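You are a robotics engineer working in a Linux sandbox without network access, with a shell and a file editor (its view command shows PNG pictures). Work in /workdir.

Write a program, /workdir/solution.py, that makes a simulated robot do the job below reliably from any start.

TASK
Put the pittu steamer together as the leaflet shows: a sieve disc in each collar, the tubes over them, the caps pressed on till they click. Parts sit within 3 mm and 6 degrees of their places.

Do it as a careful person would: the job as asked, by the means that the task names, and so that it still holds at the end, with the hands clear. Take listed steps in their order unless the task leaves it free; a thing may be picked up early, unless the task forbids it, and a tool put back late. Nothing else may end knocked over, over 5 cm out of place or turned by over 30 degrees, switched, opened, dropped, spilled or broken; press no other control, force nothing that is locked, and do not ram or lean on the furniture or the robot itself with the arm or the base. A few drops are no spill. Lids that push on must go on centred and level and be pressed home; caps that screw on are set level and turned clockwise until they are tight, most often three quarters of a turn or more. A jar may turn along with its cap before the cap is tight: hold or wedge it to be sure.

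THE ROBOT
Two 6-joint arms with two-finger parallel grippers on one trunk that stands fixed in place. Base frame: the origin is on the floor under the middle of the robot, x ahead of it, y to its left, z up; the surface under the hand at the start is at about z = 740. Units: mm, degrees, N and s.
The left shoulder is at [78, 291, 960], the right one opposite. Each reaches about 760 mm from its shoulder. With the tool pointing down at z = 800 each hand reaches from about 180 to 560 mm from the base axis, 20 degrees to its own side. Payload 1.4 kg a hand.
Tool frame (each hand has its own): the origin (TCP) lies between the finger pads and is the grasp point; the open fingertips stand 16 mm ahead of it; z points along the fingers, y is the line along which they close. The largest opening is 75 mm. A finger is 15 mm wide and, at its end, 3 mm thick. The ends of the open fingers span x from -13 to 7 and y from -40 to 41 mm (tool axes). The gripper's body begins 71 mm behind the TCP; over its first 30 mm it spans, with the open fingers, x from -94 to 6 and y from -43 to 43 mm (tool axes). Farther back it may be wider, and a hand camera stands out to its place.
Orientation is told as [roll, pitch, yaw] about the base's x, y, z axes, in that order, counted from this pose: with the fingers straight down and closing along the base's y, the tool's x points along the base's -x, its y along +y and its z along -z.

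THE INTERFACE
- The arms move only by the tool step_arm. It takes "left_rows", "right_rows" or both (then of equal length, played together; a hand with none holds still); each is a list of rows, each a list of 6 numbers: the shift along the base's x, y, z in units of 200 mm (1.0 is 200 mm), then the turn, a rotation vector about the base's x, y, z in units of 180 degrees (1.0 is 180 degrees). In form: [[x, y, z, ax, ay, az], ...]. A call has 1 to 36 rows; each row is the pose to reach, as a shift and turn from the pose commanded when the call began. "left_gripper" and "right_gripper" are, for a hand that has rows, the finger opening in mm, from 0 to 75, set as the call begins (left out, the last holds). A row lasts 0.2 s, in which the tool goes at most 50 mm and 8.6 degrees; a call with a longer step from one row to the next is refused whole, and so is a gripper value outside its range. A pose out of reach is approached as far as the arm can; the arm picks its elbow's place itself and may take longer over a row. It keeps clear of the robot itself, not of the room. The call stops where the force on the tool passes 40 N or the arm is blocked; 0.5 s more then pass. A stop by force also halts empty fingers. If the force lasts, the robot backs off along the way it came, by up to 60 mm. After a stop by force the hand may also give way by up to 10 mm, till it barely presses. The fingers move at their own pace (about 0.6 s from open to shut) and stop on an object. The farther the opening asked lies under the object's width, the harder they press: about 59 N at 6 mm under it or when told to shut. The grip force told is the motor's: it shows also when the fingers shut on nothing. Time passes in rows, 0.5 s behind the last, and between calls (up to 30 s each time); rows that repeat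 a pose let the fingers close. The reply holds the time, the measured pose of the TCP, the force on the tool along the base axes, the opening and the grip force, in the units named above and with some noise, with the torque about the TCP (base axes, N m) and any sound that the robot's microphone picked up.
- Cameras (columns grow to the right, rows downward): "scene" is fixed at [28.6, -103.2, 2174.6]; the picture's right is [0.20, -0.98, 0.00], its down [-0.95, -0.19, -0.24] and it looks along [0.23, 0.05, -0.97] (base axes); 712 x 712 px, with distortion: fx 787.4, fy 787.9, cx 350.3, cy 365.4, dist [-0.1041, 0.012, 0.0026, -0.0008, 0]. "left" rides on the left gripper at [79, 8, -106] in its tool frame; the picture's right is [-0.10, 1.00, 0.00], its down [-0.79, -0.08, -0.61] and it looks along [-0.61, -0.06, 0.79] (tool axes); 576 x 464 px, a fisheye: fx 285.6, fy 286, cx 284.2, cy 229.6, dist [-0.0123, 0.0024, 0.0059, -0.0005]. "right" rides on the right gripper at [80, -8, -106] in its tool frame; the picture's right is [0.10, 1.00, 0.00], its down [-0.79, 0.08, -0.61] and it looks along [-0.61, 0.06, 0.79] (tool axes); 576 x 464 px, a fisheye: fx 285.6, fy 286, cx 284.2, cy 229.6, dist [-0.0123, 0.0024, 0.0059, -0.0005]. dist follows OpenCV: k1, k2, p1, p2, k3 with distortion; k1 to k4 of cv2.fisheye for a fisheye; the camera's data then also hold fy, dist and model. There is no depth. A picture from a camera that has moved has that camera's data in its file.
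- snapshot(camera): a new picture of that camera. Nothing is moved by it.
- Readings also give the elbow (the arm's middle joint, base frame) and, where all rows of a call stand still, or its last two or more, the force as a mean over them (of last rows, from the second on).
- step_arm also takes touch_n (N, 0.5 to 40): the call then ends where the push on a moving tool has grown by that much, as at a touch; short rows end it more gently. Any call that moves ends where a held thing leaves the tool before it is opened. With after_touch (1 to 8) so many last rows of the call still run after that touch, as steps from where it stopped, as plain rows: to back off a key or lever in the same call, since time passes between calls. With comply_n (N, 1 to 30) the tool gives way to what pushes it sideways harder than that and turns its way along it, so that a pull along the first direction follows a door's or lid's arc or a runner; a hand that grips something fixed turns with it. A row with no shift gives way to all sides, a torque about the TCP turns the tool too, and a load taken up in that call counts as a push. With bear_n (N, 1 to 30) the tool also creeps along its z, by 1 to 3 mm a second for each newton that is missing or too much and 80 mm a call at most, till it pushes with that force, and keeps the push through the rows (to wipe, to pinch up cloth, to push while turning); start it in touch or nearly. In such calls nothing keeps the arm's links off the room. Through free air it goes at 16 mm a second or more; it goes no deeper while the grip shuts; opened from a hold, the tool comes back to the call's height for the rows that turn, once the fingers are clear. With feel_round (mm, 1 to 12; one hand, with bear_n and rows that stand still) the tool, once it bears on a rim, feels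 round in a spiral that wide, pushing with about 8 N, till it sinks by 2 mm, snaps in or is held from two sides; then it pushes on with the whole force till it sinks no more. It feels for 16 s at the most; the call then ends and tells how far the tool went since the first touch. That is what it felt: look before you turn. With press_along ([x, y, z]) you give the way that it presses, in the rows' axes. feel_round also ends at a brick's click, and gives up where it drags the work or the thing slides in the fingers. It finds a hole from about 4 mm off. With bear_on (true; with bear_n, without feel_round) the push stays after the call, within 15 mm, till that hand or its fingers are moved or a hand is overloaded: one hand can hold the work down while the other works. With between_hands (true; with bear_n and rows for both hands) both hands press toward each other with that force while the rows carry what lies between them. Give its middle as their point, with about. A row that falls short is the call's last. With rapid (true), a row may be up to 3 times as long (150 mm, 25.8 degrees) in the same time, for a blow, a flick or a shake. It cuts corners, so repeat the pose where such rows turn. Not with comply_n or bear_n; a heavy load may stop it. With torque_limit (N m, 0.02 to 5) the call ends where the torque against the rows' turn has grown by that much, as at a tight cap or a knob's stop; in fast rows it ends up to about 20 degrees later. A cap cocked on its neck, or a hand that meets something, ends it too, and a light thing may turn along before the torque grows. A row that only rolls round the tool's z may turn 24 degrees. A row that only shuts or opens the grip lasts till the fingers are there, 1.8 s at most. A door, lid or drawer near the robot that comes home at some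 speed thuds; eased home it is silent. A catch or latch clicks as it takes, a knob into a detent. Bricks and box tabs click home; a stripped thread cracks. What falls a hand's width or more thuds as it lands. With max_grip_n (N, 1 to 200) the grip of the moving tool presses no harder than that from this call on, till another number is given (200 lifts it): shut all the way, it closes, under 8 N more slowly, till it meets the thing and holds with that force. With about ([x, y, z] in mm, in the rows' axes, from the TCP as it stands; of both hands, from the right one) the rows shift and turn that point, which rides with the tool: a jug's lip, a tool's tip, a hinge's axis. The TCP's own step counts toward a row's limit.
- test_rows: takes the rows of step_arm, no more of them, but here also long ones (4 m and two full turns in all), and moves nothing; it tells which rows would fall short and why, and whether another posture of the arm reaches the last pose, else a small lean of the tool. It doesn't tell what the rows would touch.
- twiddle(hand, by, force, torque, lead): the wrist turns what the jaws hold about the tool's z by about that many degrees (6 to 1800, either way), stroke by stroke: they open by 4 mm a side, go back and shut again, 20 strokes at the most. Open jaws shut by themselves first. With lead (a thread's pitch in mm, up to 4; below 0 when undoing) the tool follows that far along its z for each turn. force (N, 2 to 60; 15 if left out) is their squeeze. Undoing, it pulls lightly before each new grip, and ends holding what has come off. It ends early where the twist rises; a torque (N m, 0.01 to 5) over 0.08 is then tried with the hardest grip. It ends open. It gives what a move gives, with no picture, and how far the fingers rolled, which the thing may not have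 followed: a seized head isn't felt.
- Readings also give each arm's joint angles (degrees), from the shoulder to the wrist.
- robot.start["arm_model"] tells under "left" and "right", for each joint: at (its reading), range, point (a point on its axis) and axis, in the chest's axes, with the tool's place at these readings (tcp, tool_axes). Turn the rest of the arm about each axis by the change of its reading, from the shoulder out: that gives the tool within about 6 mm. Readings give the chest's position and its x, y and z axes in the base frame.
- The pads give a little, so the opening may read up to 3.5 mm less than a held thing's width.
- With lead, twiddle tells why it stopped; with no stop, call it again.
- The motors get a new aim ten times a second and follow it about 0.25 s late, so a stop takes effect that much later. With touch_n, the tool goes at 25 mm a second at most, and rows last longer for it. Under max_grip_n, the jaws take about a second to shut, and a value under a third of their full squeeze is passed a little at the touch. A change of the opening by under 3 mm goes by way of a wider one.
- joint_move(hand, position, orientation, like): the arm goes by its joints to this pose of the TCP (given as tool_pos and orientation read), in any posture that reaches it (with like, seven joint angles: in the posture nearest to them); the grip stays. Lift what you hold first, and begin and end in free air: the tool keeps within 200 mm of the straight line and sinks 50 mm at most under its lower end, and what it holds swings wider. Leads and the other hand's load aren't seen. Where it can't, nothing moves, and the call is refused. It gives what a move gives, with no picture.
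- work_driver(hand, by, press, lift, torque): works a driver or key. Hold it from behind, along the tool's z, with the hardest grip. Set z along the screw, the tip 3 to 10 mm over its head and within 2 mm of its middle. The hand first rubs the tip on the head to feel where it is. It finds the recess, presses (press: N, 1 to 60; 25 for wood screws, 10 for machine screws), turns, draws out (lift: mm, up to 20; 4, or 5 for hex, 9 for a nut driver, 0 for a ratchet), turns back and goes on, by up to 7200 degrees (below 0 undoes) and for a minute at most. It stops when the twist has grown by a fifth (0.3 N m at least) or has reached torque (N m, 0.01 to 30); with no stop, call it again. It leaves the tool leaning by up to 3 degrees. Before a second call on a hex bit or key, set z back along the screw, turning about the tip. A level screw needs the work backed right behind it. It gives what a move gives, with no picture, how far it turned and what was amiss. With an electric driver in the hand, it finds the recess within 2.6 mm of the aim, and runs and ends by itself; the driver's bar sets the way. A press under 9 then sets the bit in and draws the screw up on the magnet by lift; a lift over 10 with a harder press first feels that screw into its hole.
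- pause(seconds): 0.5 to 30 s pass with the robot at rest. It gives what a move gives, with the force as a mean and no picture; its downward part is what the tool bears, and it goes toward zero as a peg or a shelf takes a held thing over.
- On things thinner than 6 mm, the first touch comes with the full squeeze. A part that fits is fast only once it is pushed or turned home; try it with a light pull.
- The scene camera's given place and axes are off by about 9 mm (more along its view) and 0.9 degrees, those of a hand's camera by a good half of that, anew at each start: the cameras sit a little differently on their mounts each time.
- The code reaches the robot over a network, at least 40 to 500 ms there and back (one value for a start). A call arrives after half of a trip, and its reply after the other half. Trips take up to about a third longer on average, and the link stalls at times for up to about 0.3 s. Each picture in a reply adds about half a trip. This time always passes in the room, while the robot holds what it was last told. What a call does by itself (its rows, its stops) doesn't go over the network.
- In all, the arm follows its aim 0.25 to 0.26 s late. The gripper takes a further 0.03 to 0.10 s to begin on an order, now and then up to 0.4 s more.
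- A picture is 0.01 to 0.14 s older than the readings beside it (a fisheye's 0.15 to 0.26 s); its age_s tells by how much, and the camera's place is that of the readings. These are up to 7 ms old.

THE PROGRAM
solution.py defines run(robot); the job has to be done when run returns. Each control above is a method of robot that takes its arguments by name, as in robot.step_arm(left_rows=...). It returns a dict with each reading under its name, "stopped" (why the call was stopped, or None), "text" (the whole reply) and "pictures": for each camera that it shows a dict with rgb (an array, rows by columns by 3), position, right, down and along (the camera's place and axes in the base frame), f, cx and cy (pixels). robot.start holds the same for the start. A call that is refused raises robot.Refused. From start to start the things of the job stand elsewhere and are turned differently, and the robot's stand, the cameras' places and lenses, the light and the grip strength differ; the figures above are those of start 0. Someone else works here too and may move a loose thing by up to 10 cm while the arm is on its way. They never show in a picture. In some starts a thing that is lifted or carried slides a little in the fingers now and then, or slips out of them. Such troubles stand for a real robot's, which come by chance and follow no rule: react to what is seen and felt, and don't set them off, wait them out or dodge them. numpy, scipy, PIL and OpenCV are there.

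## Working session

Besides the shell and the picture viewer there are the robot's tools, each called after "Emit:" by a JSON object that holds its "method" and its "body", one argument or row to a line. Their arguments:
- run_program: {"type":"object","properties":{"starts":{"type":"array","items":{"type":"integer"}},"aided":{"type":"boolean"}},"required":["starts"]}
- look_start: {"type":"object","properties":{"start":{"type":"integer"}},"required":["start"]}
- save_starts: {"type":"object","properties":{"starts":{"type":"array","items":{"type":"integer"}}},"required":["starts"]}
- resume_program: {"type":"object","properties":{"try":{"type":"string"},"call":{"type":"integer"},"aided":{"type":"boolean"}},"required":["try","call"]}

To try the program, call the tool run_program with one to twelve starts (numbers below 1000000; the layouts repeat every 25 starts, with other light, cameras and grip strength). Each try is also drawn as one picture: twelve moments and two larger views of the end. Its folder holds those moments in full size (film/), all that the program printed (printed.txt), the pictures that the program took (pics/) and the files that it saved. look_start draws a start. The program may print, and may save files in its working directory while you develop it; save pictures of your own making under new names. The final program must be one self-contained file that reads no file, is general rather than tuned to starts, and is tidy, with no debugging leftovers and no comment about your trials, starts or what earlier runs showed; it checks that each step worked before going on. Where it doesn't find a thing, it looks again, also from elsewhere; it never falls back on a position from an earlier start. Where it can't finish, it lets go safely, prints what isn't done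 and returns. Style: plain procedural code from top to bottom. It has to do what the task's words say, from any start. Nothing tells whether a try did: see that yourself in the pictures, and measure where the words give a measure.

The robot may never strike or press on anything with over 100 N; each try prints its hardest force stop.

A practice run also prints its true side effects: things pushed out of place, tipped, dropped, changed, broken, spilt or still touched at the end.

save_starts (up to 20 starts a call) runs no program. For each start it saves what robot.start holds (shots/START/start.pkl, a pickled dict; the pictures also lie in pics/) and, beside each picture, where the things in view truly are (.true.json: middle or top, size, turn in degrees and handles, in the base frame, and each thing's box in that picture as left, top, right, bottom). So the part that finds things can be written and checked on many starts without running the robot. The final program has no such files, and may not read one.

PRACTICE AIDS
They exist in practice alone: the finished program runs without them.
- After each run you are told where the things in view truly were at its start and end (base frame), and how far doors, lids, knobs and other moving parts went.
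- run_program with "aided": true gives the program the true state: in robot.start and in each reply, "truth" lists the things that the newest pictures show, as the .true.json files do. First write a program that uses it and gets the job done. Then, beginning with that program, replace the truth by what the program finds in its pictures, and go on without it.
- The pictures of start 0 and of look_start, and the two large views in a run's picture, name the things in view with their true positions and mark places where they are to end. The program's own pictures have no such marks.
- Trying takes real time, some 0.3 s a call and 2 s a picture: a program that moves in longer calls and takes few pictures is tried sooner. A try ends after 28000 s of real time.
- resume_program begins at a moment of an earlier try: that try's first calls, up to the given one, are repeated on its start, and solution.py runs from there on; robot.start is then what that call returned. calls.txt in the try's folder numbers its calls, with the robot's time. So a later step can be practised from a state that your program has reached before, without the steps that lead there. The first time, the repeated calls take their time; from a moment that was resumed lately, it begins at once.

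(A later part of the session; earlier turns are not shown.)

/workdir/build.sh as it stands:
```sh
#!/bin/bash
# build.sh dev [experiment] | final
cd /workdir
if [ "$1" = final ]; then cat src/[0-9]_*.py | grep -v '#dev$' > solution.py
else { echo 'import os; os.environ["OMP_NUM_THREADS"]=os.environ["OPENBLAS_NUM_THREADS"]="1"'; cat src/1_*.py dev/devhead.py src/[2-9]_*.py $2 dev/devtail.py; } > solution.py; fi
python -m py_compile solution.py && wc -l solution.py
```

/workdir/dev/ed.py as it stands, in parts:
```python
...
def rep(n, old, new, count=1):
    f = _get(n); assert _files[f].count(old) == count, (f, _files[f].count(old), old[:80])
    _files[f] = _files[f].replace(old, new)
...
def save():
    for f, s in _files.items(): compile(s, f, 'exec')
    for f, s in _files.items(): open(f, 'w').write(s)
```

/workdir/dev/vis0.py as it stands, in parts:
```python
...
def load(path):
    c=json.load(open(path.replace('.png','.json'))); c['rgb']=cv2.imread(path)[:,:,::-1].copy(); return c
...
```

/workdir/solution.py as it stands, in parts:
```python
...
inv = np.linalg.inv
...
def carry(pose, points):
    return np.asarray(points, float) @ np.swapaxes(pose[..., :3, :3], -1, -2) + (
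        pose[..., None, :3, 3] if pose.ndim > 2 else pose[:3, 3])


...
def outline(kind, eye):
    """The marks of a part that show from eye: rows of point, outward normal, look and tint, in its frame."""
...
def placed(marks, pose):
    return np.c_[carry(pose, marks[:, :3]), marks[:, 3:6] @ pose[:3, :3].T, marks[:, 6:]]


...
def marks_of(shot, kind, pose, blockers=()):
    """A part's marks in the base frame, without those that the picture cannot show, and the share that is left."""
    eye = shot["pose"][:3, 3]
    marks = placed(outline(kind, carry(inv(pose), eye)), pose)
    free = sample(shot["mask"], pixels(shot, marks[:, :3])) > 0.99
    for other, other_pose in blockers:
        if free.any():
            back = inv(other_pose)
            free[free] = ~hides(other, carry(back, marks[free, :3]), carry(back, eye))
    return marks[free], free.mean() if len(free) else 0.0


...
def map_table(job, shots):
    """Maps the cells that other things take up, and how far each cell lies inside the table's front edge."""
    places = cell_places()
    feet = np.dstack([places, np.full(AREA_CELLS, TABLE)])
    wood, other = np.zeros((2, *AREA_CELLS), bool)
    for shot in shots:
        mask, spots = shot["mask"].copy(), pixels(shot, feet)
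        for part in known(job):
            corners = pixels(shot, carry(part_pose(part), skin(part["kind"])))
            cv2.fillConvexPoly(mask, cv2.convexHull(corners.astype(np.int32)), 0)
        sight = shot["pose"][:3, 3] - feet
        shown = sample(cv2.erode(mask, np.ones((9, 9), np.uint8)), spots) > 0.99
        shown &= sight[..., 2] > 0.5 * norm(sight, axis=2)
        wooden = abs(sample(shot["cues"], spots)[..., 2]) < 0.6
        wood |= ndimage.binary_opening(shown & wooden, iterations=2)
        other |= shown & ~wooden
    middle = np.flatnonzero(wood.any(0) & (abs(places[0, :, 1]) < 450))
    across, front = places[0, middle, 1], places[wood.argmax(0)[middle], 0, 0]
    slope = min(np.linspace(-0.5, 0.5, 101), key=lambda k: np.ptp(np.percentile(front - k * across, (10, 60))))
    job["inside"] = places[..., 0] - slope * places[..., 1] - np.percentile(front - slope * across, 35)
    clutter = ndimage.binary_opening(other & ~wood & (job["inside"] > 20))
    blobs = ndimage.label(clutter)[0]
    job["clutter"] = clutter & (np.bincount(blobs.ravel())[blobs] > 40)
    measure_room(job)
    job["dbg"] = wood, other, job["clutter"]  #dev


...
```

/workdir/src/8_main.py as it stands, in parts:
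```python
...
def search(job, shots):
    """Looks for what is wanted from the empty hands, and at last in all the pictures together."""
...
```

```bash
cd /workdir && for s in 10 1 5; do echo "=== $s"; grep -E "DROPPED|hunted|PLAN|gripped|FAILED|RECOVERED|STOPPED|LOST|GIVENUP" runs/019_start$s/dev.txt | cut -c1-260 | tail -n +3; done; cat dev/devhead.py dev/devtail.py
```

```text
=== 10
[50 154] hunted tube 0.5837465929602208 [ 505.83 -403.01  770.01] 89.41814056056947 95.40287711218622
[50 154] PLAN tube [ 512. -465.] -> [ 570. -250.  740.] right lean 50 yaw 6 cost 89 9
[55 200]   gripped 59.4 [-0.35  0.03  2.21  0.63 -0.11 -0.2 ]
[70 243] RECOVERED tube 1 []
[77 266]   gripped 18.1 [ 0.76 -0.48  0.89  0.11 -0.32 -0.05]
[96 327]   gripped 18.4 [0.49 0.77 0.56 0.49 0.11 0.12]
[104 365] DROPPED cap 73 [ 490. -330.  740.] [([492.0, -299.0, 757.0], 141, 147.0)]
[119 419] hunted cap 0.4798423645884349 [ 493.07 -302.23  756.9 ] 142.9826045496525 -176.38332090896043
[119 419] PLAN cap [ 502. -302.] -> [ 470. -190.  740.] right lean -100 yaw 135 cost 122 54
[123 462]   gripped 74.8 [ 0.26 -0.1   1.19 -0.   -0.23  0.04]
[125 469] FAILED cap
[127 477] PLAN cap [ 502. -302.] -> [ 470. -190.  740.] right lean -100 yaw 135 cost 142 54
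[129 487]   GIVENUP cap [ 502.35 -301.64  777.61]
[129 487] FAILED cap
[145 546] hunted cap 0.43164430150051225 [ 492.78 -302.35  756.9 ] 143.373990269445 -176.8405584122075
[145 546] PLAN cap [ 502. -302.] -> [ 470. -190.  740.] right lean -100 yaw 135 cost 162 54
[147 583]   GIVENUP cap [ 502.01 -301.84  769.34]
[147 583] FAILED cap
[163 646] hunted cap 0.3474342058666393 [698.95 -31.07 761.89] 133.44855131641114 -173.97588526521457
[178 729] hunted cap 0.39860862858148266 [ 711.76 -152.47  769.35] 128.4312477664632 76.94729410151959
[178 729] PLAN disc [381.   2.] -> [ 490. -370.  740.] right lean 18 yaw -9 cost 14 6
[179 729] RECOVERED cap 4 [([492.0, -299.0, 757.0], 141)]
[189 786]   gripped 10.5 [ 0.27  0.24  0.53  0.15 -0.03  0.11]
[198 819] DROPPED disc 83 [ 490. -310.  740.] []
[217 881]   gripped 10.6 [-0.96 -0.3   0.32 -0.4   0.25  0.11]
[226 917] DROPPED disc 86 [ 490. -290.  740.] []
[234 940]   gripped 10.2 [ 0.49 -0.59 -0.46  0.44  0.49  0.5 ]
[243 977] DROPPED disc 73 [ 470. -190.  740.] [([446.0, -181.0, 751.0], 128, 65.0)]
[258 1031] hunted disc 0.6885181330499618 [467.33 436.73 750.95] 141.42679340570552 74.51241355952148
[258 1031] PLAN pot [559.  15.] -> [398.   2. 740.] right lean 26 yaw 42 cost 8 2
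[259 1031] RECOVERED disc 0 [([446.0, -181.0, 751.0], 128)]
[266 1082]   gripped 59.7 [-0.93  0.46  0.59  0.12 -0.01  0.1 ]
[290 1156]   gripped 59.5 [-1.21 -0.43 -0.37 -0.14  0.28 -0.08]
[298 1184] DROPPED tube 25 [ 430. -310.  740.] [([1821.0, 558.0, 30.0], 90, -91.0)]
[313 1239] hunted tube 0.1912712015636088 [469.69 483.23 769.08] 94.8312133267499 74.43879512770295
[328 1324] hunted tube 0.18098013347637887 [482.38 486.93 762.74] 85.99930786961139 -114.27003353984989
[343 1409] hunted tube 0.2007263686487882 [ 587.82 -105.41  764.9 ] 113.89024942779774 -50.888512195472686
[358 1496] hunted tube 0.1872794172621754 [ 626.48 -131.29  764.25] 63.89840145979314 -161.1298457705024
[361 1496] RECOVERED tube 5 []
=== 1
[50 145] hunted tube 0.5793865368748404 [ 445.08 -299.11  768.83] 89.10233454342294 127.49018575563723
[50 145] PLAN tube [ 483. -349.] -> [ 370. -550.  740.] right lean 50 yaw -69 cost 79 14
[57 193]   gripped 59.6 [-0.55 -0.86 -1.72 -0.32  0.23 -0.17]
[72 238] RECOVERED tube 1 []
[79 256]   gripped 18.1 [-0.05 -0.03  0.45 -0.14  0.    0.06]
[88 295] DROPPED cap 84 [ 450. -290.  740.] [([426.0, -272.0, 757.0], 141, 125.0)]
[103 348] hunted cap 0.7299842212098072 [ 425.22 -277.93  759.79] 144.7243525336363 -0.46604621857859585
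[103 348] PLAN cap [ 416. -278.] -> [ 370. -170.  740.] right lean 148 yaw 113 cost 203 132
[109 391]   gripped 58.2 [-0.76  1.18  0.44 -0.12  0.03  0.  ]
[122 423] PLAN cap [ 372. -177.] -> [ 470. -250.  740.] right lean 100 yaw 37 cost 87 28
[130 443]   gripped 57.5 [ 0.38 -0.17 -1.04  0.06 -0.01 -0.01]
[141 472] RECOVERED cap 2 []
[148 491]   gripped 10.6 [-0.44  0.37 -1.32  0.2   0.64 -0.04]
[157 522] DROPPED disc 101 [490. 350. 740.] []
[160 533]   GIVENUP disc [510.06 412.31 740.  ]
[168 561]   gripped 10.5 [-1.    0.15 -0.2   0.05 -0.16  0.01]
[188 617]   gripped 59.9 [ 0.27 -0.11 -0.14 -0.09  0.03 -0.04]
[198 648] DROPPED tube 24 [ 370. -170.  740.] [([1302.0, 313.0, 30.0], 90, -160.0)]
[213 698] hunted tube 0.18902240091950392 [ 338.   -386.19  759.39] 78.86165564624827 -45.19890307484947
[228 777] hunted tube 0.16884518980433402 [551.13 354.1  760.05] 89.91980306814833 -90.37533048981595
[243 854] hunted tube 0.1574473123294828 [ 368.42 -490.63  782.59] 85.5810279542242 -87.70702283325956
[258 935] hunted tube 0.19102948296375905 [ 383.74 -577.15  773.56] 93.4933166822406 -68.98256250083516
[261 935] RECOVERED tube 5 []
=== 5
[50 148] hunted tube 0.5933916220074478 [ 519.16 -395.67  768.94] 90.01514285082081 166.04410226290167
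[50 148] PLAN tube [ 580. -411.] -> [ 370. -370.  740.] right lean -50 yaw -133 cost 84 39
[55 192]   gripped 58.1 [ 0.43 -0.78  1.9   0.12 -0.21  0.04]
[71 236] RECOVERED tube 1 []
[78 255]   gripped 18.2 [ 0.43  1.39  0.64  0.49 -0.53  0.15]
[97 311]   gripped 18.2 [ 0.41 -0.14  0.32 -0.33 -0.24  0.14]
[118 375]   gripped 18.2 [ 0.02  1.09  1.43  0.56 -0.07 -0.05]
[127 410] DROPPED cap 110 [ 470. -470.  740.] [([460.0, -527.0, 757.0], 141, -137.0)]
[142 455] hunted cap 0.6760315587047474 [ 461.62 -527.81  757.42] 140.38878378160672 -96.10742312333089
[142 455] PLAN pot [495. -77.] -> [438. -46. 740.] right lean 18 yaw 34 cost 16 15
[143 455] RECOVERED cap 0 [([460.0, -527.0, 757.0], 141)]
[150 503]   gripped 10.2 [ 0.04 -0.12  0.21  0.49 -0.02 -0.2 ]
[171 559]   gripped 10.3 [ 0.79  0.31 -0.11  0.17  0.17  0.08]
[191 616]   gripped 10.5 [ 0.06  0.3  -0.55  0.36 -0.   -0.17]
[210 669]   gripped 59.7 [-0.51 -0.02  0.12  0.05  0.27 -0.05]
[217 692] DROPPED tube 28 [ 350. -490.  740.] [([347.0, -491.0, 770.0], 90, 175.0)]
[232 742] hunted tube 0.5119037789104871 [ 348.33 -492.01  768.82] 88.62562146084286 85.65400198337139
[232 742] PLAN tube [ 344. -554.] -> [310. 170. 740.] right lean 50 yaw 62 cost 69 9
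[238 788]   gripped 58.9 [-0.48  0.5   1.38 -0.8  -0.08  0.02]
[254 831] RECOVERED tube 1 []

import pickle, time
np.set_printoptions(precision=2, suppress=True, linewidth=220)
cv2.setNumThreads(1)
_LOG = dict(file=None, rec=None)
def log(*a, level=1):
    if level > 3: return
    if _LOG["file"] is None: _LOG["file"] = open("dev.txt", "w")
    rec = _LOG["rec"]
    print(f"[{len(rec.log) if rec else 0} {rec.last.get('t', 0) if rec else 0:.0f}]", *a, file=_LOG["file"], flush=True)
class Rec:
    def __init__(s, robot): s.r = robot; s.start = robot.start; s.Refused = robot.Refused; s.log = []; s.last = robot.start; s.truth = robot.start.get("truth")
    def __getattr__(s, n):
        def f(**k):
            r = getattr(s.r, n)(**k)
            s.log.append((n, k, {a: (b if a != 'pictures' else {c: {x: y for x, y in p.items() if x != 'rgb'} for c, p in b.items()}) for a, b in r.items()}))
            if 'left_tool_pos' in r: s.last = r
            if n == 'snapshot': s.truth = r.get("truth")
            return r
        return f
_NAMES = {'steamer pot': 'pot', 'three-collar lid': 'lid', 'sieve disc': 'disc', 'steaming tube': 'tube', 'tube cap': 'cap'}
def truth_of(part):
    T = [t for t in (_LOG["rec"].truth or []) if _NAMES.get(t["name"]) == part["kind"]]
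    if not T or part["pose"] is None: return None
    m = carry(part_pose(part), UP * SHAPES[part["kind"]]["height"] / 2)
    t = min(T, key=lambda t: norm(m - t["centre"]))
    return t["centre"][:2], t.get("foot_top_z"), t.get("tilt")
def overlay(job, shot, name=None):
    im = np.clip(shot["rgb"][:, :, ::-1] * (100 / np.median(shot["rgb"])), 0, 255).astype(np.uint8)
    im = cv2.resize(im, None, fx=2, fy=2, interpolation=cv2.INTER_CUBIC)
    shot["pose"] = camera_pose(job, shot["camera"])
    for part in known(job):
        marks = marks_of(shot, part["kind"], part_pose(part), blockers_of(job, part))[0]
        for u in pixels(shot, marks[marks[:, 7] == 0, :3]):
            cv2.circle(im, (int((u[0] * 2 + .5) * 8), int((u[1] * 2 + .5) * 8)), 8, (0, 255, 0) if part["arm"] is None else (0, 0, 255), -1, cv2.LINE_AA, 3)
    if shot["camera"] != "scene": im = im[::-1, ::-1]
    cv2.imwrite(f"o{len(_LOG['rec'].log):03d}.jpg", im, [cv2.IMWRITE_JPEG_QUALITY, 85])
def dump_map(job):
    wood, other, clutter = job["dbg"]
    np.savez_compressed("maps.npz", room=job["room"], floor=job["floor"], inside=job["inside"], clutter=job["clutter"])
    im = np.dstack([other * 120, wood * 160, clutter * 255]).astype(np.uint8); im[(job["floor"] > 0) & (job["floor"] < 4.1)] = 255
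    im = cv2.resize(im, None, fx=2, fy=2, interpolation=cv2.INTER_NEAREST)
    for p in known(job):
        c = (part_pose(p)[:2, 3] - AREA_CORNER) / CELL * 2
        cv2.circle(im, (int(c[1]), int(c[0])), int(SHAPES[p["kind"]]["radius"] / 2), (0, 255, 255), 1)
    cv2.imwrite("map.png", im[::-1, ::-1])
def err_of(part):
    T = [t for t in (_LOG["rec"].truth or []) if _NAMES.get(t["name"]) == part["kind"]]
    if not T or part["pose"] is None: return ""
    m = carry(part_pose(part), UP * SHAPES[part["kind"]]["height"] / 2)
    t = min(T, key=lambda t: norm(m - t["centre"]))
    return " (%.0f %.0f %.0f t%d)" % (*(m - t["centre"]), t["tilt"])
def report(job, shot, first):
    out = []
    for p in [*first] + [p for p in known(job) if p not in first and p.get("seen") is False]:
        if p["pose"] is None: out.append(p["kind"] + " gone"); continue
        if p.get("seen") is None: out.append(p["kind"] + " ?"); continue
        out.append(f"{p['kind']}{'*' if p['arm'] else ''}{'' if p['seen'] else ' MISSED'} q{p['quality']:.2f} s{p.get('surprise', 0):.0f}" + (f" t{tilt_of(part_pose(p)):.1f}" if p['arm'] else "") + err_of(p))
    log("  look", shot["camera"][0], " | ".join(out))
    overlay(job, shot)
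def log_plan(p):
    if p["cost"] == np.inf: log("PLAN none"); return
    log("PLAN", p["part"]["kind"], part_pose(p["part"])[:2, 3].round(), "->", seat_place(p["seat"]).round(), p["arm"]["hand"], "lean", p["lean"], "yaw", round(p["yaw"]), "cost", round(p["cost"]), round(p["strain"]))

import copy, sys
_observe = observe; _STATES = []
def observe(job, camera, first=()):
    state, first2 = copy.deepcopy(({k: v for k, v in job.items() if k not in ('robot', 'room', 'floor', 'dbg', 'inside', 'clutter')}, list(first)))
    for arm in state['arms'].values(): arm.pop('reply', None)
    rec = _LOG["rec"]
    shot = _observe(job, camera, first)
    with open("states.pks", "ab") as f:
        pickle.dump(dict(i=len(rec.log), job=state, first=first2, camera=camera, caller=sys._getframe(1).f_code.co_name, line=sys._getframe(1).f_lineno,
                     n=sum(e[0] == 'snapshot' for e in rec.log) - 1, picture=rec.log[-1][2]['pictures'][camera], truth=rec.truth), f)
    return shot
_run = run
def run(robot):
    rec = _LOG["rec"] = Rec(robot)
    pickle.dump({a: (b if a != 'pictures' else {c: {x: y for x, y in p.items() if x != 'rgb'} for c, p in b.items()}) for a, b in robot.start.items()}, open("start.pkl", "wb"))
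    try:
        _run(rec)
    except Exception:
        import traceback; log(traceback.format_exc()); raise
    finally:
        pickle.dump(rec.log, open("log.pkl", "wb")); log("cpu", time.process_time())
```

```bash
cd /workdir && cat dev/st.py dev/lib.py; ls runs/019_start8 | tr '\n' ' '; sed -n '/\[66 249\]/,/\[74 279\] hunted/p' runs/019_start8/dev.txt | cut -c1-220 | head -40
```

```text
import lib
from lib import *
from PIL import Image
VERB=[0]; np.set_printoptions(precision=2,suppress=True,linewidth=220)
def log(*a,level=1):
    if level<=VERB[0]: print(*a)
lib.log=log; lib.report=lambda *a: None
def states_of(run):
    d=f'/workdir/runs/{run}'
    if os.path.exists(d+'/states.pks'):
        files=sorted([f for f in glob.glob(d+'/pics/*.png') if not os.path.basename(f).startswith('000')],key=lambda f:int(os.path.basename(f).split('_')[0]))
        maps=dict(np.load(d+'/maps.npz'))
        with open(d+'/states.pks','rb') as f:
            while True:
                try: s=pickle.load(f)
                except EOFError: return
                s['run']=run; s['file']=files[s['n']]; s['job'].update(maps); yield s
    for s in pickle.load(open(f'/workdir/runs/{run}/states.pkl','rb')):
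        s['run']=run; yield s
def shot_of(s):
    rgb=np.array(Image.open(s['file']).convert('RGB'))
    shot=prepare(s['job'],s['camera'],dict(s['picture'],rgb=rgb)); shot['rgb']=rgb
    return shot
def rectified(shot,pose,z,half=28,res=0.2):
    line=np.arange(-half,half,res); X,Y=np.meshgrid(line,line[::-1])
    eye=carry(inv(pose),shot['pose'][:3,3]); T=pose@turn(2,np.degrees(np.arctan2(eye[1],eye[0]))+90)
    im=sample(shot['rgb'].astype(np.float32),pixels(shot,carry(T,np.dstack([X,Y,X*0+z]).reshape(-1,3)).reshape(*X.shape,3)),cv2.INTER_CUBIC)
    return np.clip(im[:,:,::-1]*240/np.percentile(im,99),0,255).astype(np.uint8)
def mosaic(ims,nc,name):
    h=max(i.shape[0] for i in ims); w=max(i.shape[1] for i in ims); nr=(len(ims)+nc-1)//nc
    M=np.zeros((nr*h,nc*w,3),np.uint8)
    for k,i in enumerate(ims): M[k//nc*h:k//nc*h+i.shape[0],k%nc*w:k%nc*w+i.shape[1]]=i
    cv2.imwrite(name,M)
import pickle,types,time,sys,json,glob,os
os.environ['OMP_NUM_THREADS']='1'; os.environ['OPENBLAS_NUM_THREADS']='1'
for _f in sorted(glob.glob('/workdir/src/[0-9]_*.py')): exec(compile(open(_f).read(),_f,'exec'))
np.set_printoptions(precision=2,suppress=True,linewidth=200); cv2.setNumThreads(1)
from vis0 import show,tile,load
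KIND={'steamer pot':'pot','three-collar lid':'lid','sieve disc':'disc','steaming tube':'tube','tube cap':'cap'}
def start_of(s): return pickle.load(open(f'/workdir/shots/{s}/start.pkl','rb'))
def things_of(s):
    out={}
    for k in (s%25,s%25+25):
        for f in glob.glob(f'/workdir/shots/{k}/pics/*.true.json'):
            for t in json.load(open(f))['things']: out[(t['name'],*t['centre'])]=t
        if k==s%25 and s<25: break
    return list(out.values())
calls.txt dev.txt film film.png log.pkl map.png maps.npz o008.jpg o010.jpg o012.jpg o015.jpg o017.jpg o019.jpg o021.jpg o023.jpg o025.jpg o029.jpg o035.jpg o043.jpg o045.jpg o047.jpg o049.jpg o051.jpg o054.jpg o056.jpg o059.jpg o067.jpg o069.jpg o071.jpg o073.jpg o075.jpg o077.jpg o079.jpg o081.jpg o083.jpg o085.jpg o087.jpg o089.jpg o091.jpg o093.jpg o095.jpg o097.jpg o099.jpg o100.jpg o102.jpg o105.jpg o107.jpg o110.jpg o117.jpg o119.jpg o121.jpg o123.jpg o127.jpg o129.jpg o133.jpg o136.jpg o140.jpg o143.jpg o145.jpg o148.jpg o150.jpg o153.jpg o156.jpg o163.jpg o165.jpg o168.jpg o171.jpg o174.jpg o176.jpg o179.jpg o181.jpg o188.jpg o191.jpg o193.jpg o195.jpg o198.jpg o206.jpg o208.jpg o210.jpg o212.jpg o214.jpg o216.jpg o218.jpg o220.jpg o222.jpg o224.jpg o226.jpg o228.jpg o230.jpg o232.jpg o234.jpg o236.jpg o238.jpg o239.jpg pics printed.txt solution.py start.pkl states.pks [66 249] DROPPED tube 30 [ 490. -370.  740.] [([445.0, -309.0, 770.0], 90, -55.0), ([430.0, -669.0, 770.0], 90, 59.0)]
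[67 249]   look s 
[67 249]   route 1 374 7 1
[68 258]   glide l 17 push [ 1.  1. -1. -1. -1. -1.] miss [-0.01 -0.28  0.55 -0.25  0.01  0.15]
[69 258]   look l 
[69 258]   route 1 243 12 1
[70 265]   glide l 11 push [-1.  1.  1. -1.  1.  1.] miss [ 0.04 -0.17  0.42  0.02  0.07  0.17]
[71 265]   look l 
[71 265]   route 1 279 16 1
[72 271]   glide l 12 push [ 1.  1. -1. -1.  1.  1.] miss [ 0.12 -0.06  0.17 -0.12  0.19 -0.01]
[73 271]   look l 
[73 271]   route 1 478 11 1
[74 279]   glide l 20 push [-1. -1.  1.  1. -1. -1.] miss [ 0.11 -0.16  0.12  0.13 -0.06  0.  ]
[74 279] hunted tube 0.28521241741052006 [ 448.07 -310.62  772.64] 89.02328987461745 34.317570039736395
```

View /workdir/runs/019_start8/o067.jpg

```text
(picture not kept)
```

View /workdir/runs/019_start8/map.png

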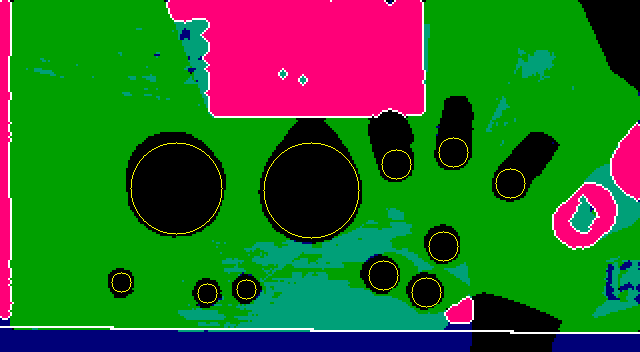

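```bash
cd /workdir && python - <<'E'
import glob,cv2,numpy as np,re
fs={}
for f in sorted(glob.glob('runs/01[3-9]_start*/map.png')):
    s=int(re.search(r'start(\d+)',f).group(1)); fs[(s%25,s,f[5:8])]=f
keys=sorted(fs); print(len(keys))
ims=[]
for k in keys:
    im=cv2.resize(cv2.imread(fs[k]),None,fx=.42,fy=.42,interpolation=cv2.INTER_AREA)
    cv2.putText(im,f'{k[1]} r{k[2]}',(3,14),0,.45,(255,255,255),1); ims.append(cv2.copyMakeBorder(im,1,1,1,1,cv2.BORDER_CONSTANT,value=(255,255,255)))
nc=6; h,w=ims[0].shape[:2]; nr=(len(ims)+nc-1)//nc
M=np.zeros((nr*h,nc*w,3),np.uint8)
for k,i in enumerate(ims): M[k//nc*h:k//nc*h+h,k%nc*w:k%nc*w+w]=i
cv2.imwrite('view/maps.png',M)
E
```

```text
52
```

View /workdir/view/maps.png

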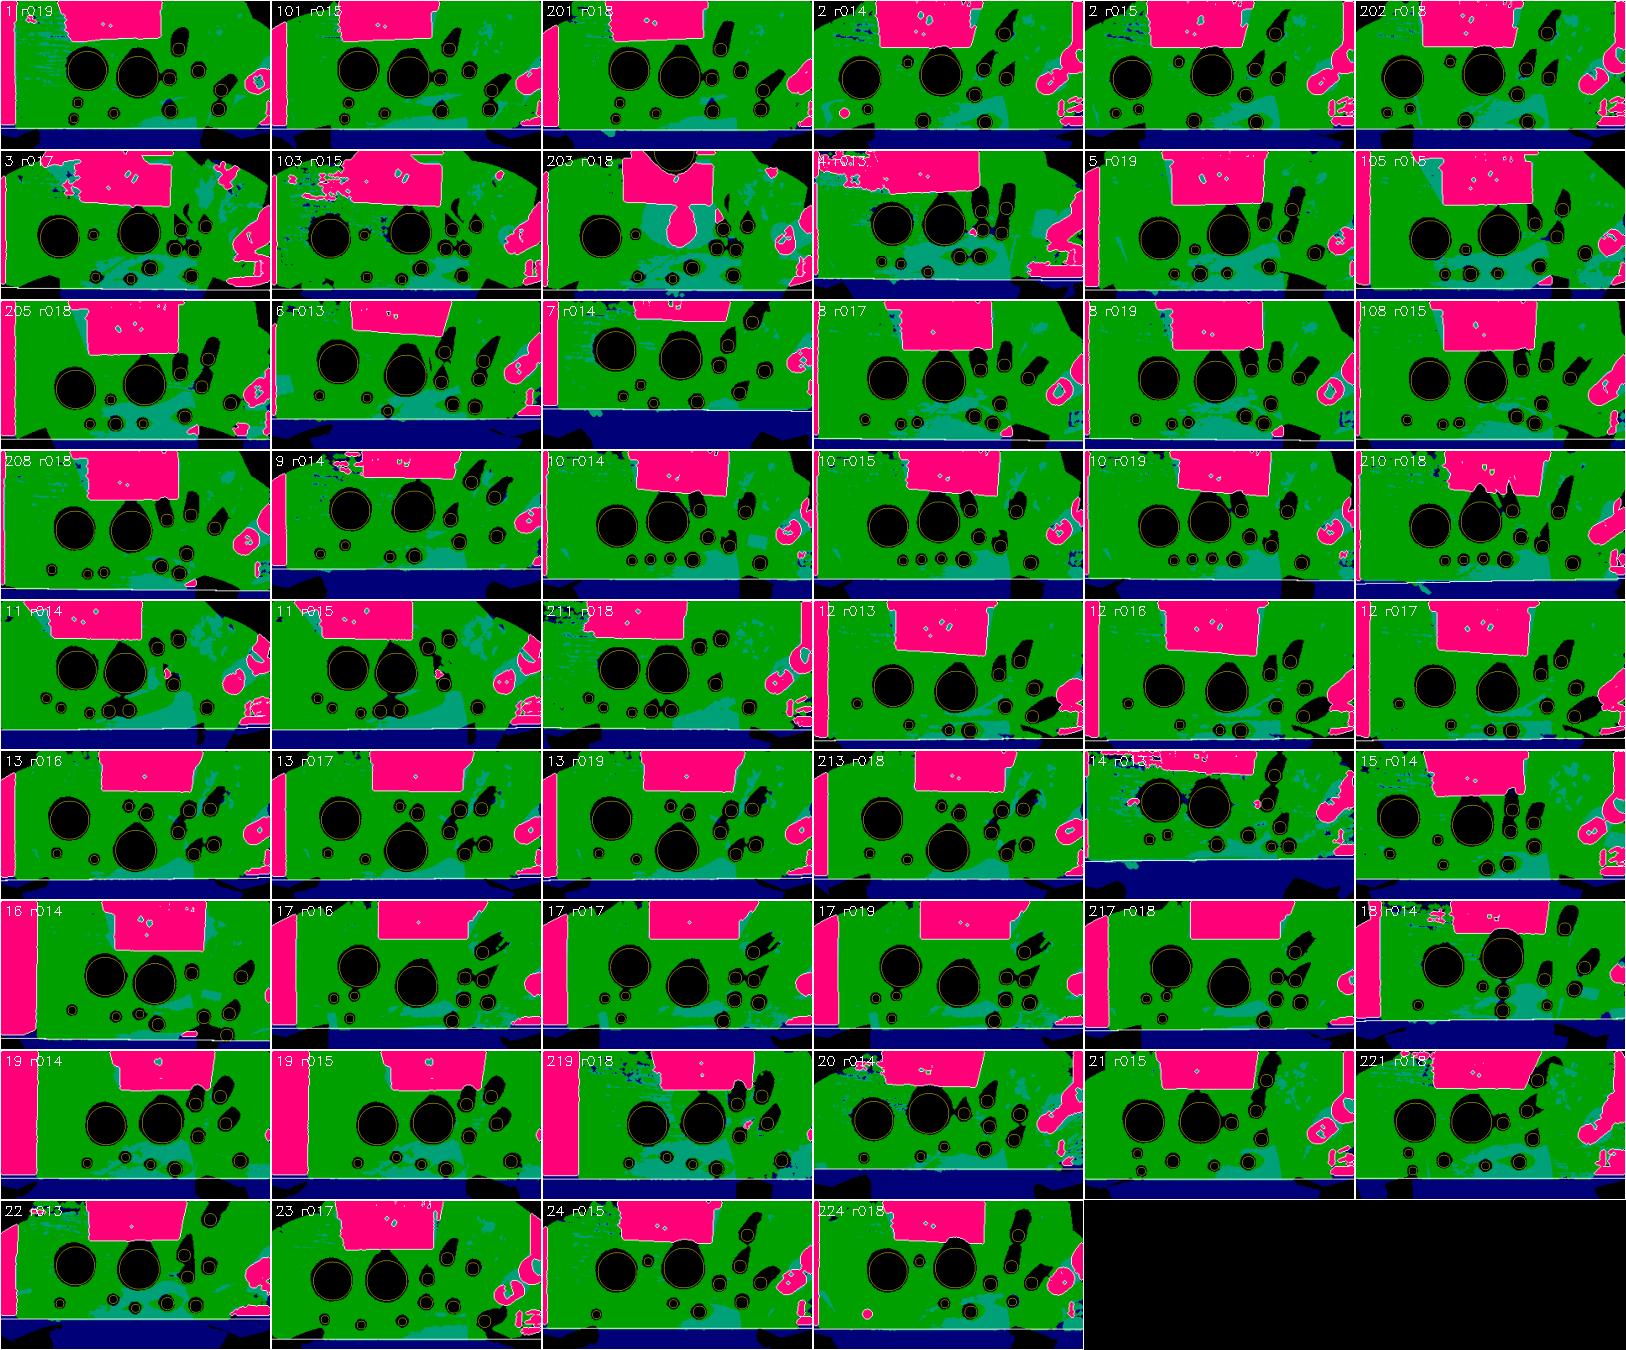

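```bash
cd /workdir && python - <<'E'
import glob,cv2,numpy as np,re
from scipy import ndimage
for f in sorted(glob.glob('runs/01[3-9]_start*/maps.npz')):
    m=np.load(f)
    c=m['clutter'] if 'clutter' in m else m['room']<0
    l,n=ndimage.label(c); out=[]
    for k in range(1,n+1):
        a=(l==k).sum()*16; p=np.argwhere(l==k).mean(0)*4+(190,-670)
        if a<9000 and p[0]<640 and abs(p[1])<600: out.append((int(a),int(p[0]),int(p[1])))
    if out: print(f[5:-9],out)
E
```

```text
015_start10 [(7984, 501, -563)]
015_start105 [(1616, 271, -299)]
015_start11 [(5904, 334, -597), (8176, 504, -501), (864, 543, -185)]
015_start2 [(1760, 380, -567)]
015_start21 [(1792, 383, -568)]
015_start24 [(8752, 537, 598)]
017_start23 [(1712, 327, -568), (8720, 451, -523)]
017_start8 [(1776, 266, -312), (8464, 456, -564)]
018_start202 [(1952, 380, -569)]
018_start203 [(7072, 454, -551), (1440, 580, -228)]
018_start205 [(3040, 280, -538), (1456, 275, -311)]
018_start208 [(1040, 259, -299)]
018_start211 [(1824, 381, -568)]
018_start219 [(688, 540, -367)]
018_start224 [(1472, 353, 353)]
019_start10 [(8176, 501, -563)]
019_start8 [(1808, 267, -314), (8496, 458, -563)]
```

```bash
cd /workdir && sed -n '/\[119 419\] PLAN/,/\[129 487\] FAILED/p' runs/019_start10/dev.txt | cut -c1-220; sed -n '/\[145 546\] PLAN/,/\[147 583\] FAILED/p' runs/019_start10/dev.txt | cut -c1-220
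```

```text
[119 419] PLAN cap [ 502. -302.] -> [ 470. -190.  740.] right lean -100 yaw 135 cost 122 54
[119 419]   route 1 640 13 1
[120 456]   glide r 28 push [ 1.  1.  1. -1. -1. -1.] miss [ 0.01 -0.24 -0.17 -0.16  0.18  0.05]
[121 456]   look r cap q0.31 s23 (9 -2 5 t141)
[122 462]   glide r 20 push [ 1.  1. -1. -1.  1.  1.] miss [ 0.06 -0.14  0.14 -0.25  0.03 -0.07]
[123 462]   look r cap MISSED q0.14 s23 (9 -2 5 t141)
[123 462]   gripped 74.8 [ 0.26 -0.1   1.19 -0.   -0.23  0.04]
[125 469]   glide r 16 push [-1. -1.  1.  1. -1. -1.] miss [0.08 0.26 0.03 0.37 0.13 0.07]
[125 469] FAILED cap
[125 469]   route 1 689 13 1
[126 477]   glide r 30 push [-1. -1. -1.  1.  1. -1.] miss [ 0.13 -0.35  0.47 -0.06  0.22 -0.38]
[127 477]   look s 
[127 477] PLAN cap [ 502. -302.] -> [ 470. -190.  740.] right lean -100 yaw 135 cost 142 54
[127 477]   route 2 759 13 11
[128 487]   glide r 31 push [ 1.  1.  1. -1.  1.  1.] miss [ 0.07 -0.14 -0.1  -0.12  0.03 -0.13]
[129 487]   GIVENUP cap [ 502.35 -301.64  777.61]
[129 487]   look r cap gone
[129 487] FAILED cap
[145 546] PLAN cap [ 502. -302.] -> [ 470. -190.  740.] right lean -100 yaw 135 cost 162 54
[145 546]   route 1 646 13 1
[146 583]   glide r 28 push [ 1.  1.  1. -1. -1. -1.] miss [-0.13 -0.08 -0.23  0.12 -0.15 -0.03]
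[147 583]   GIVENUP cap [ 502.01 -301.84  769.34]
[147 583]   look r cap gone
[147 583] FAILED cap
```

```bash
cd /workdir && python - <<'E'
import cv2,numpy as np
a=[cv2.imread(f'runs/019_start10/o{n}.jpg') for n in ('121','123')]
cv2.imwrite('view/a.png',np.hstack([i[150:800,250:950] for i in a]))
E
```

```text
(no output)
```

View /workdir/view/a.png

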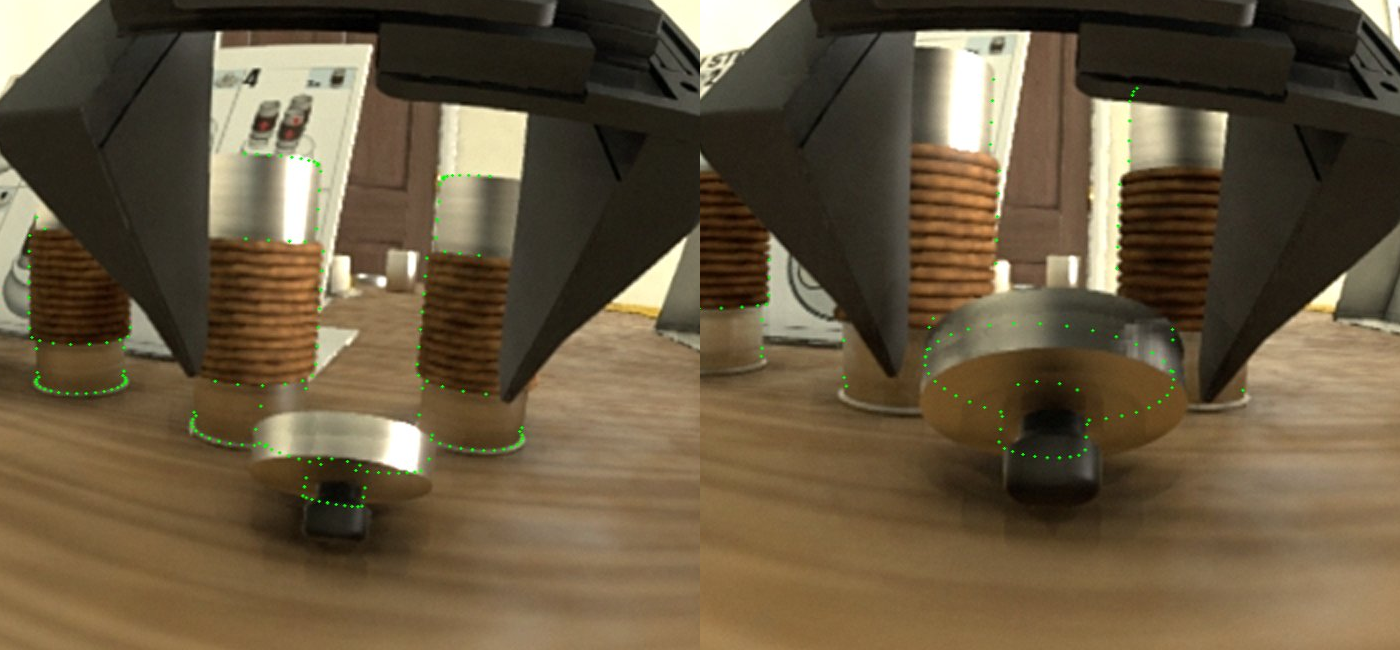

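```bash
cd /workdir && cp solution.py versions/v019.py; cat dev/ed.py; cat tools/sum.sh; cd dev && python - <<'E'
from ed import *
rep(6,'''    blobs = ndimage.label(clutter)[0]
    job["clutter"] = clutter & (np.bincount(blobs.ravel())[blobs] > 40)
''','''    blobs = ndimage.label(ndimage.binary_dilation(clutter, iterations=4))[0] * clutter
    job["clutter"] = clutter & (np.bincount(blobs.ravel())[blobs] > 160)
''')
rep(2,'''    """A part's marks in the base frame, without those that the picture cannot show, and the share that is left."""
    eye = shot["pose"][:3, 3]
    marks = placed(outline(kind, carry(inv(pose), eye)), pose)
''','''    """A part's marks in the base frame, without those that the picture cannot show, and the share that is left.

    The face of an overturned part mirrors the table, so its tint does not count.
    """
    eye = shot["pose"][:3, 3]
    marks = placed(outline(kind, carry(inv(pose), eye)), pose)
    marks = marks[(marks[:, 7] == 0) | (pose[2, 2] > -0.4)]
''')
save()
E
cd .. && ./build.sh dev && cp solution.py versions/v020.py
```

```text
"""Edit helper: all edits are checked first and written only if every one matches exactly once."""
import glob
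_files = {}
def _get(n):
    f = n if '/' in str(n) else glob.glob(f'/workdir/src/{n}_*.py')[0]
    if f not in _files: _files[f] = open(f).read()
    return f
def rep(n, old, new, count=1):
    f = _get(n); assert _files[f].count(old) == count, (f, _files[f].count(old), old[:80])
    _files[f] = _files[f].replace(old, new)
def fun(n, name, new):
    """Replaces the top-level function name (empty new deletes it)."""
    import re
    f = _get(n); m = re.search(r'^def ' + name + r'\(.*?(?=^\S|\Z)', _files[f], re.S | re.M)
    start = m.start(); rest = _files[f][start:]; lines = rest.split('\n'); k = 1
    while k < len(lines) and (lines[k] == '' or lines[k][0] == ' '): k += 1
    tail = '\n'.join(lines[k:])
    _files[f] = _files[f][:start] + (new.strip('\n') + ('\n\n\n' if tail else '\n') if new.strip() else '') + tail
def save():
    for f, s in _files.items(): compile(s, f, 'exec')
    for f, s in _files.items(): open(f, 'w').write(s)
#!/bin/bash
# sum.sh NNN : short digest of a batch
for d in /workdir/runs/$1_*; do echo "== $(basename $d) taps $(grep -c tapped $d/dev.txt) plans $(grep -c PLAN $d/dev.txt) snaps $(grep -c 'pushed.*True' $d/dev.txt) $(tail -1 $d/dev.txt)"; grep -E "FAILED|LOST|GIVENUP|follow|STOPPED|refused|none|Error|\* MISSED" $d/dev.txt | cut -c1-130 | head -${2:-12}; done
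2015 solution.py
```

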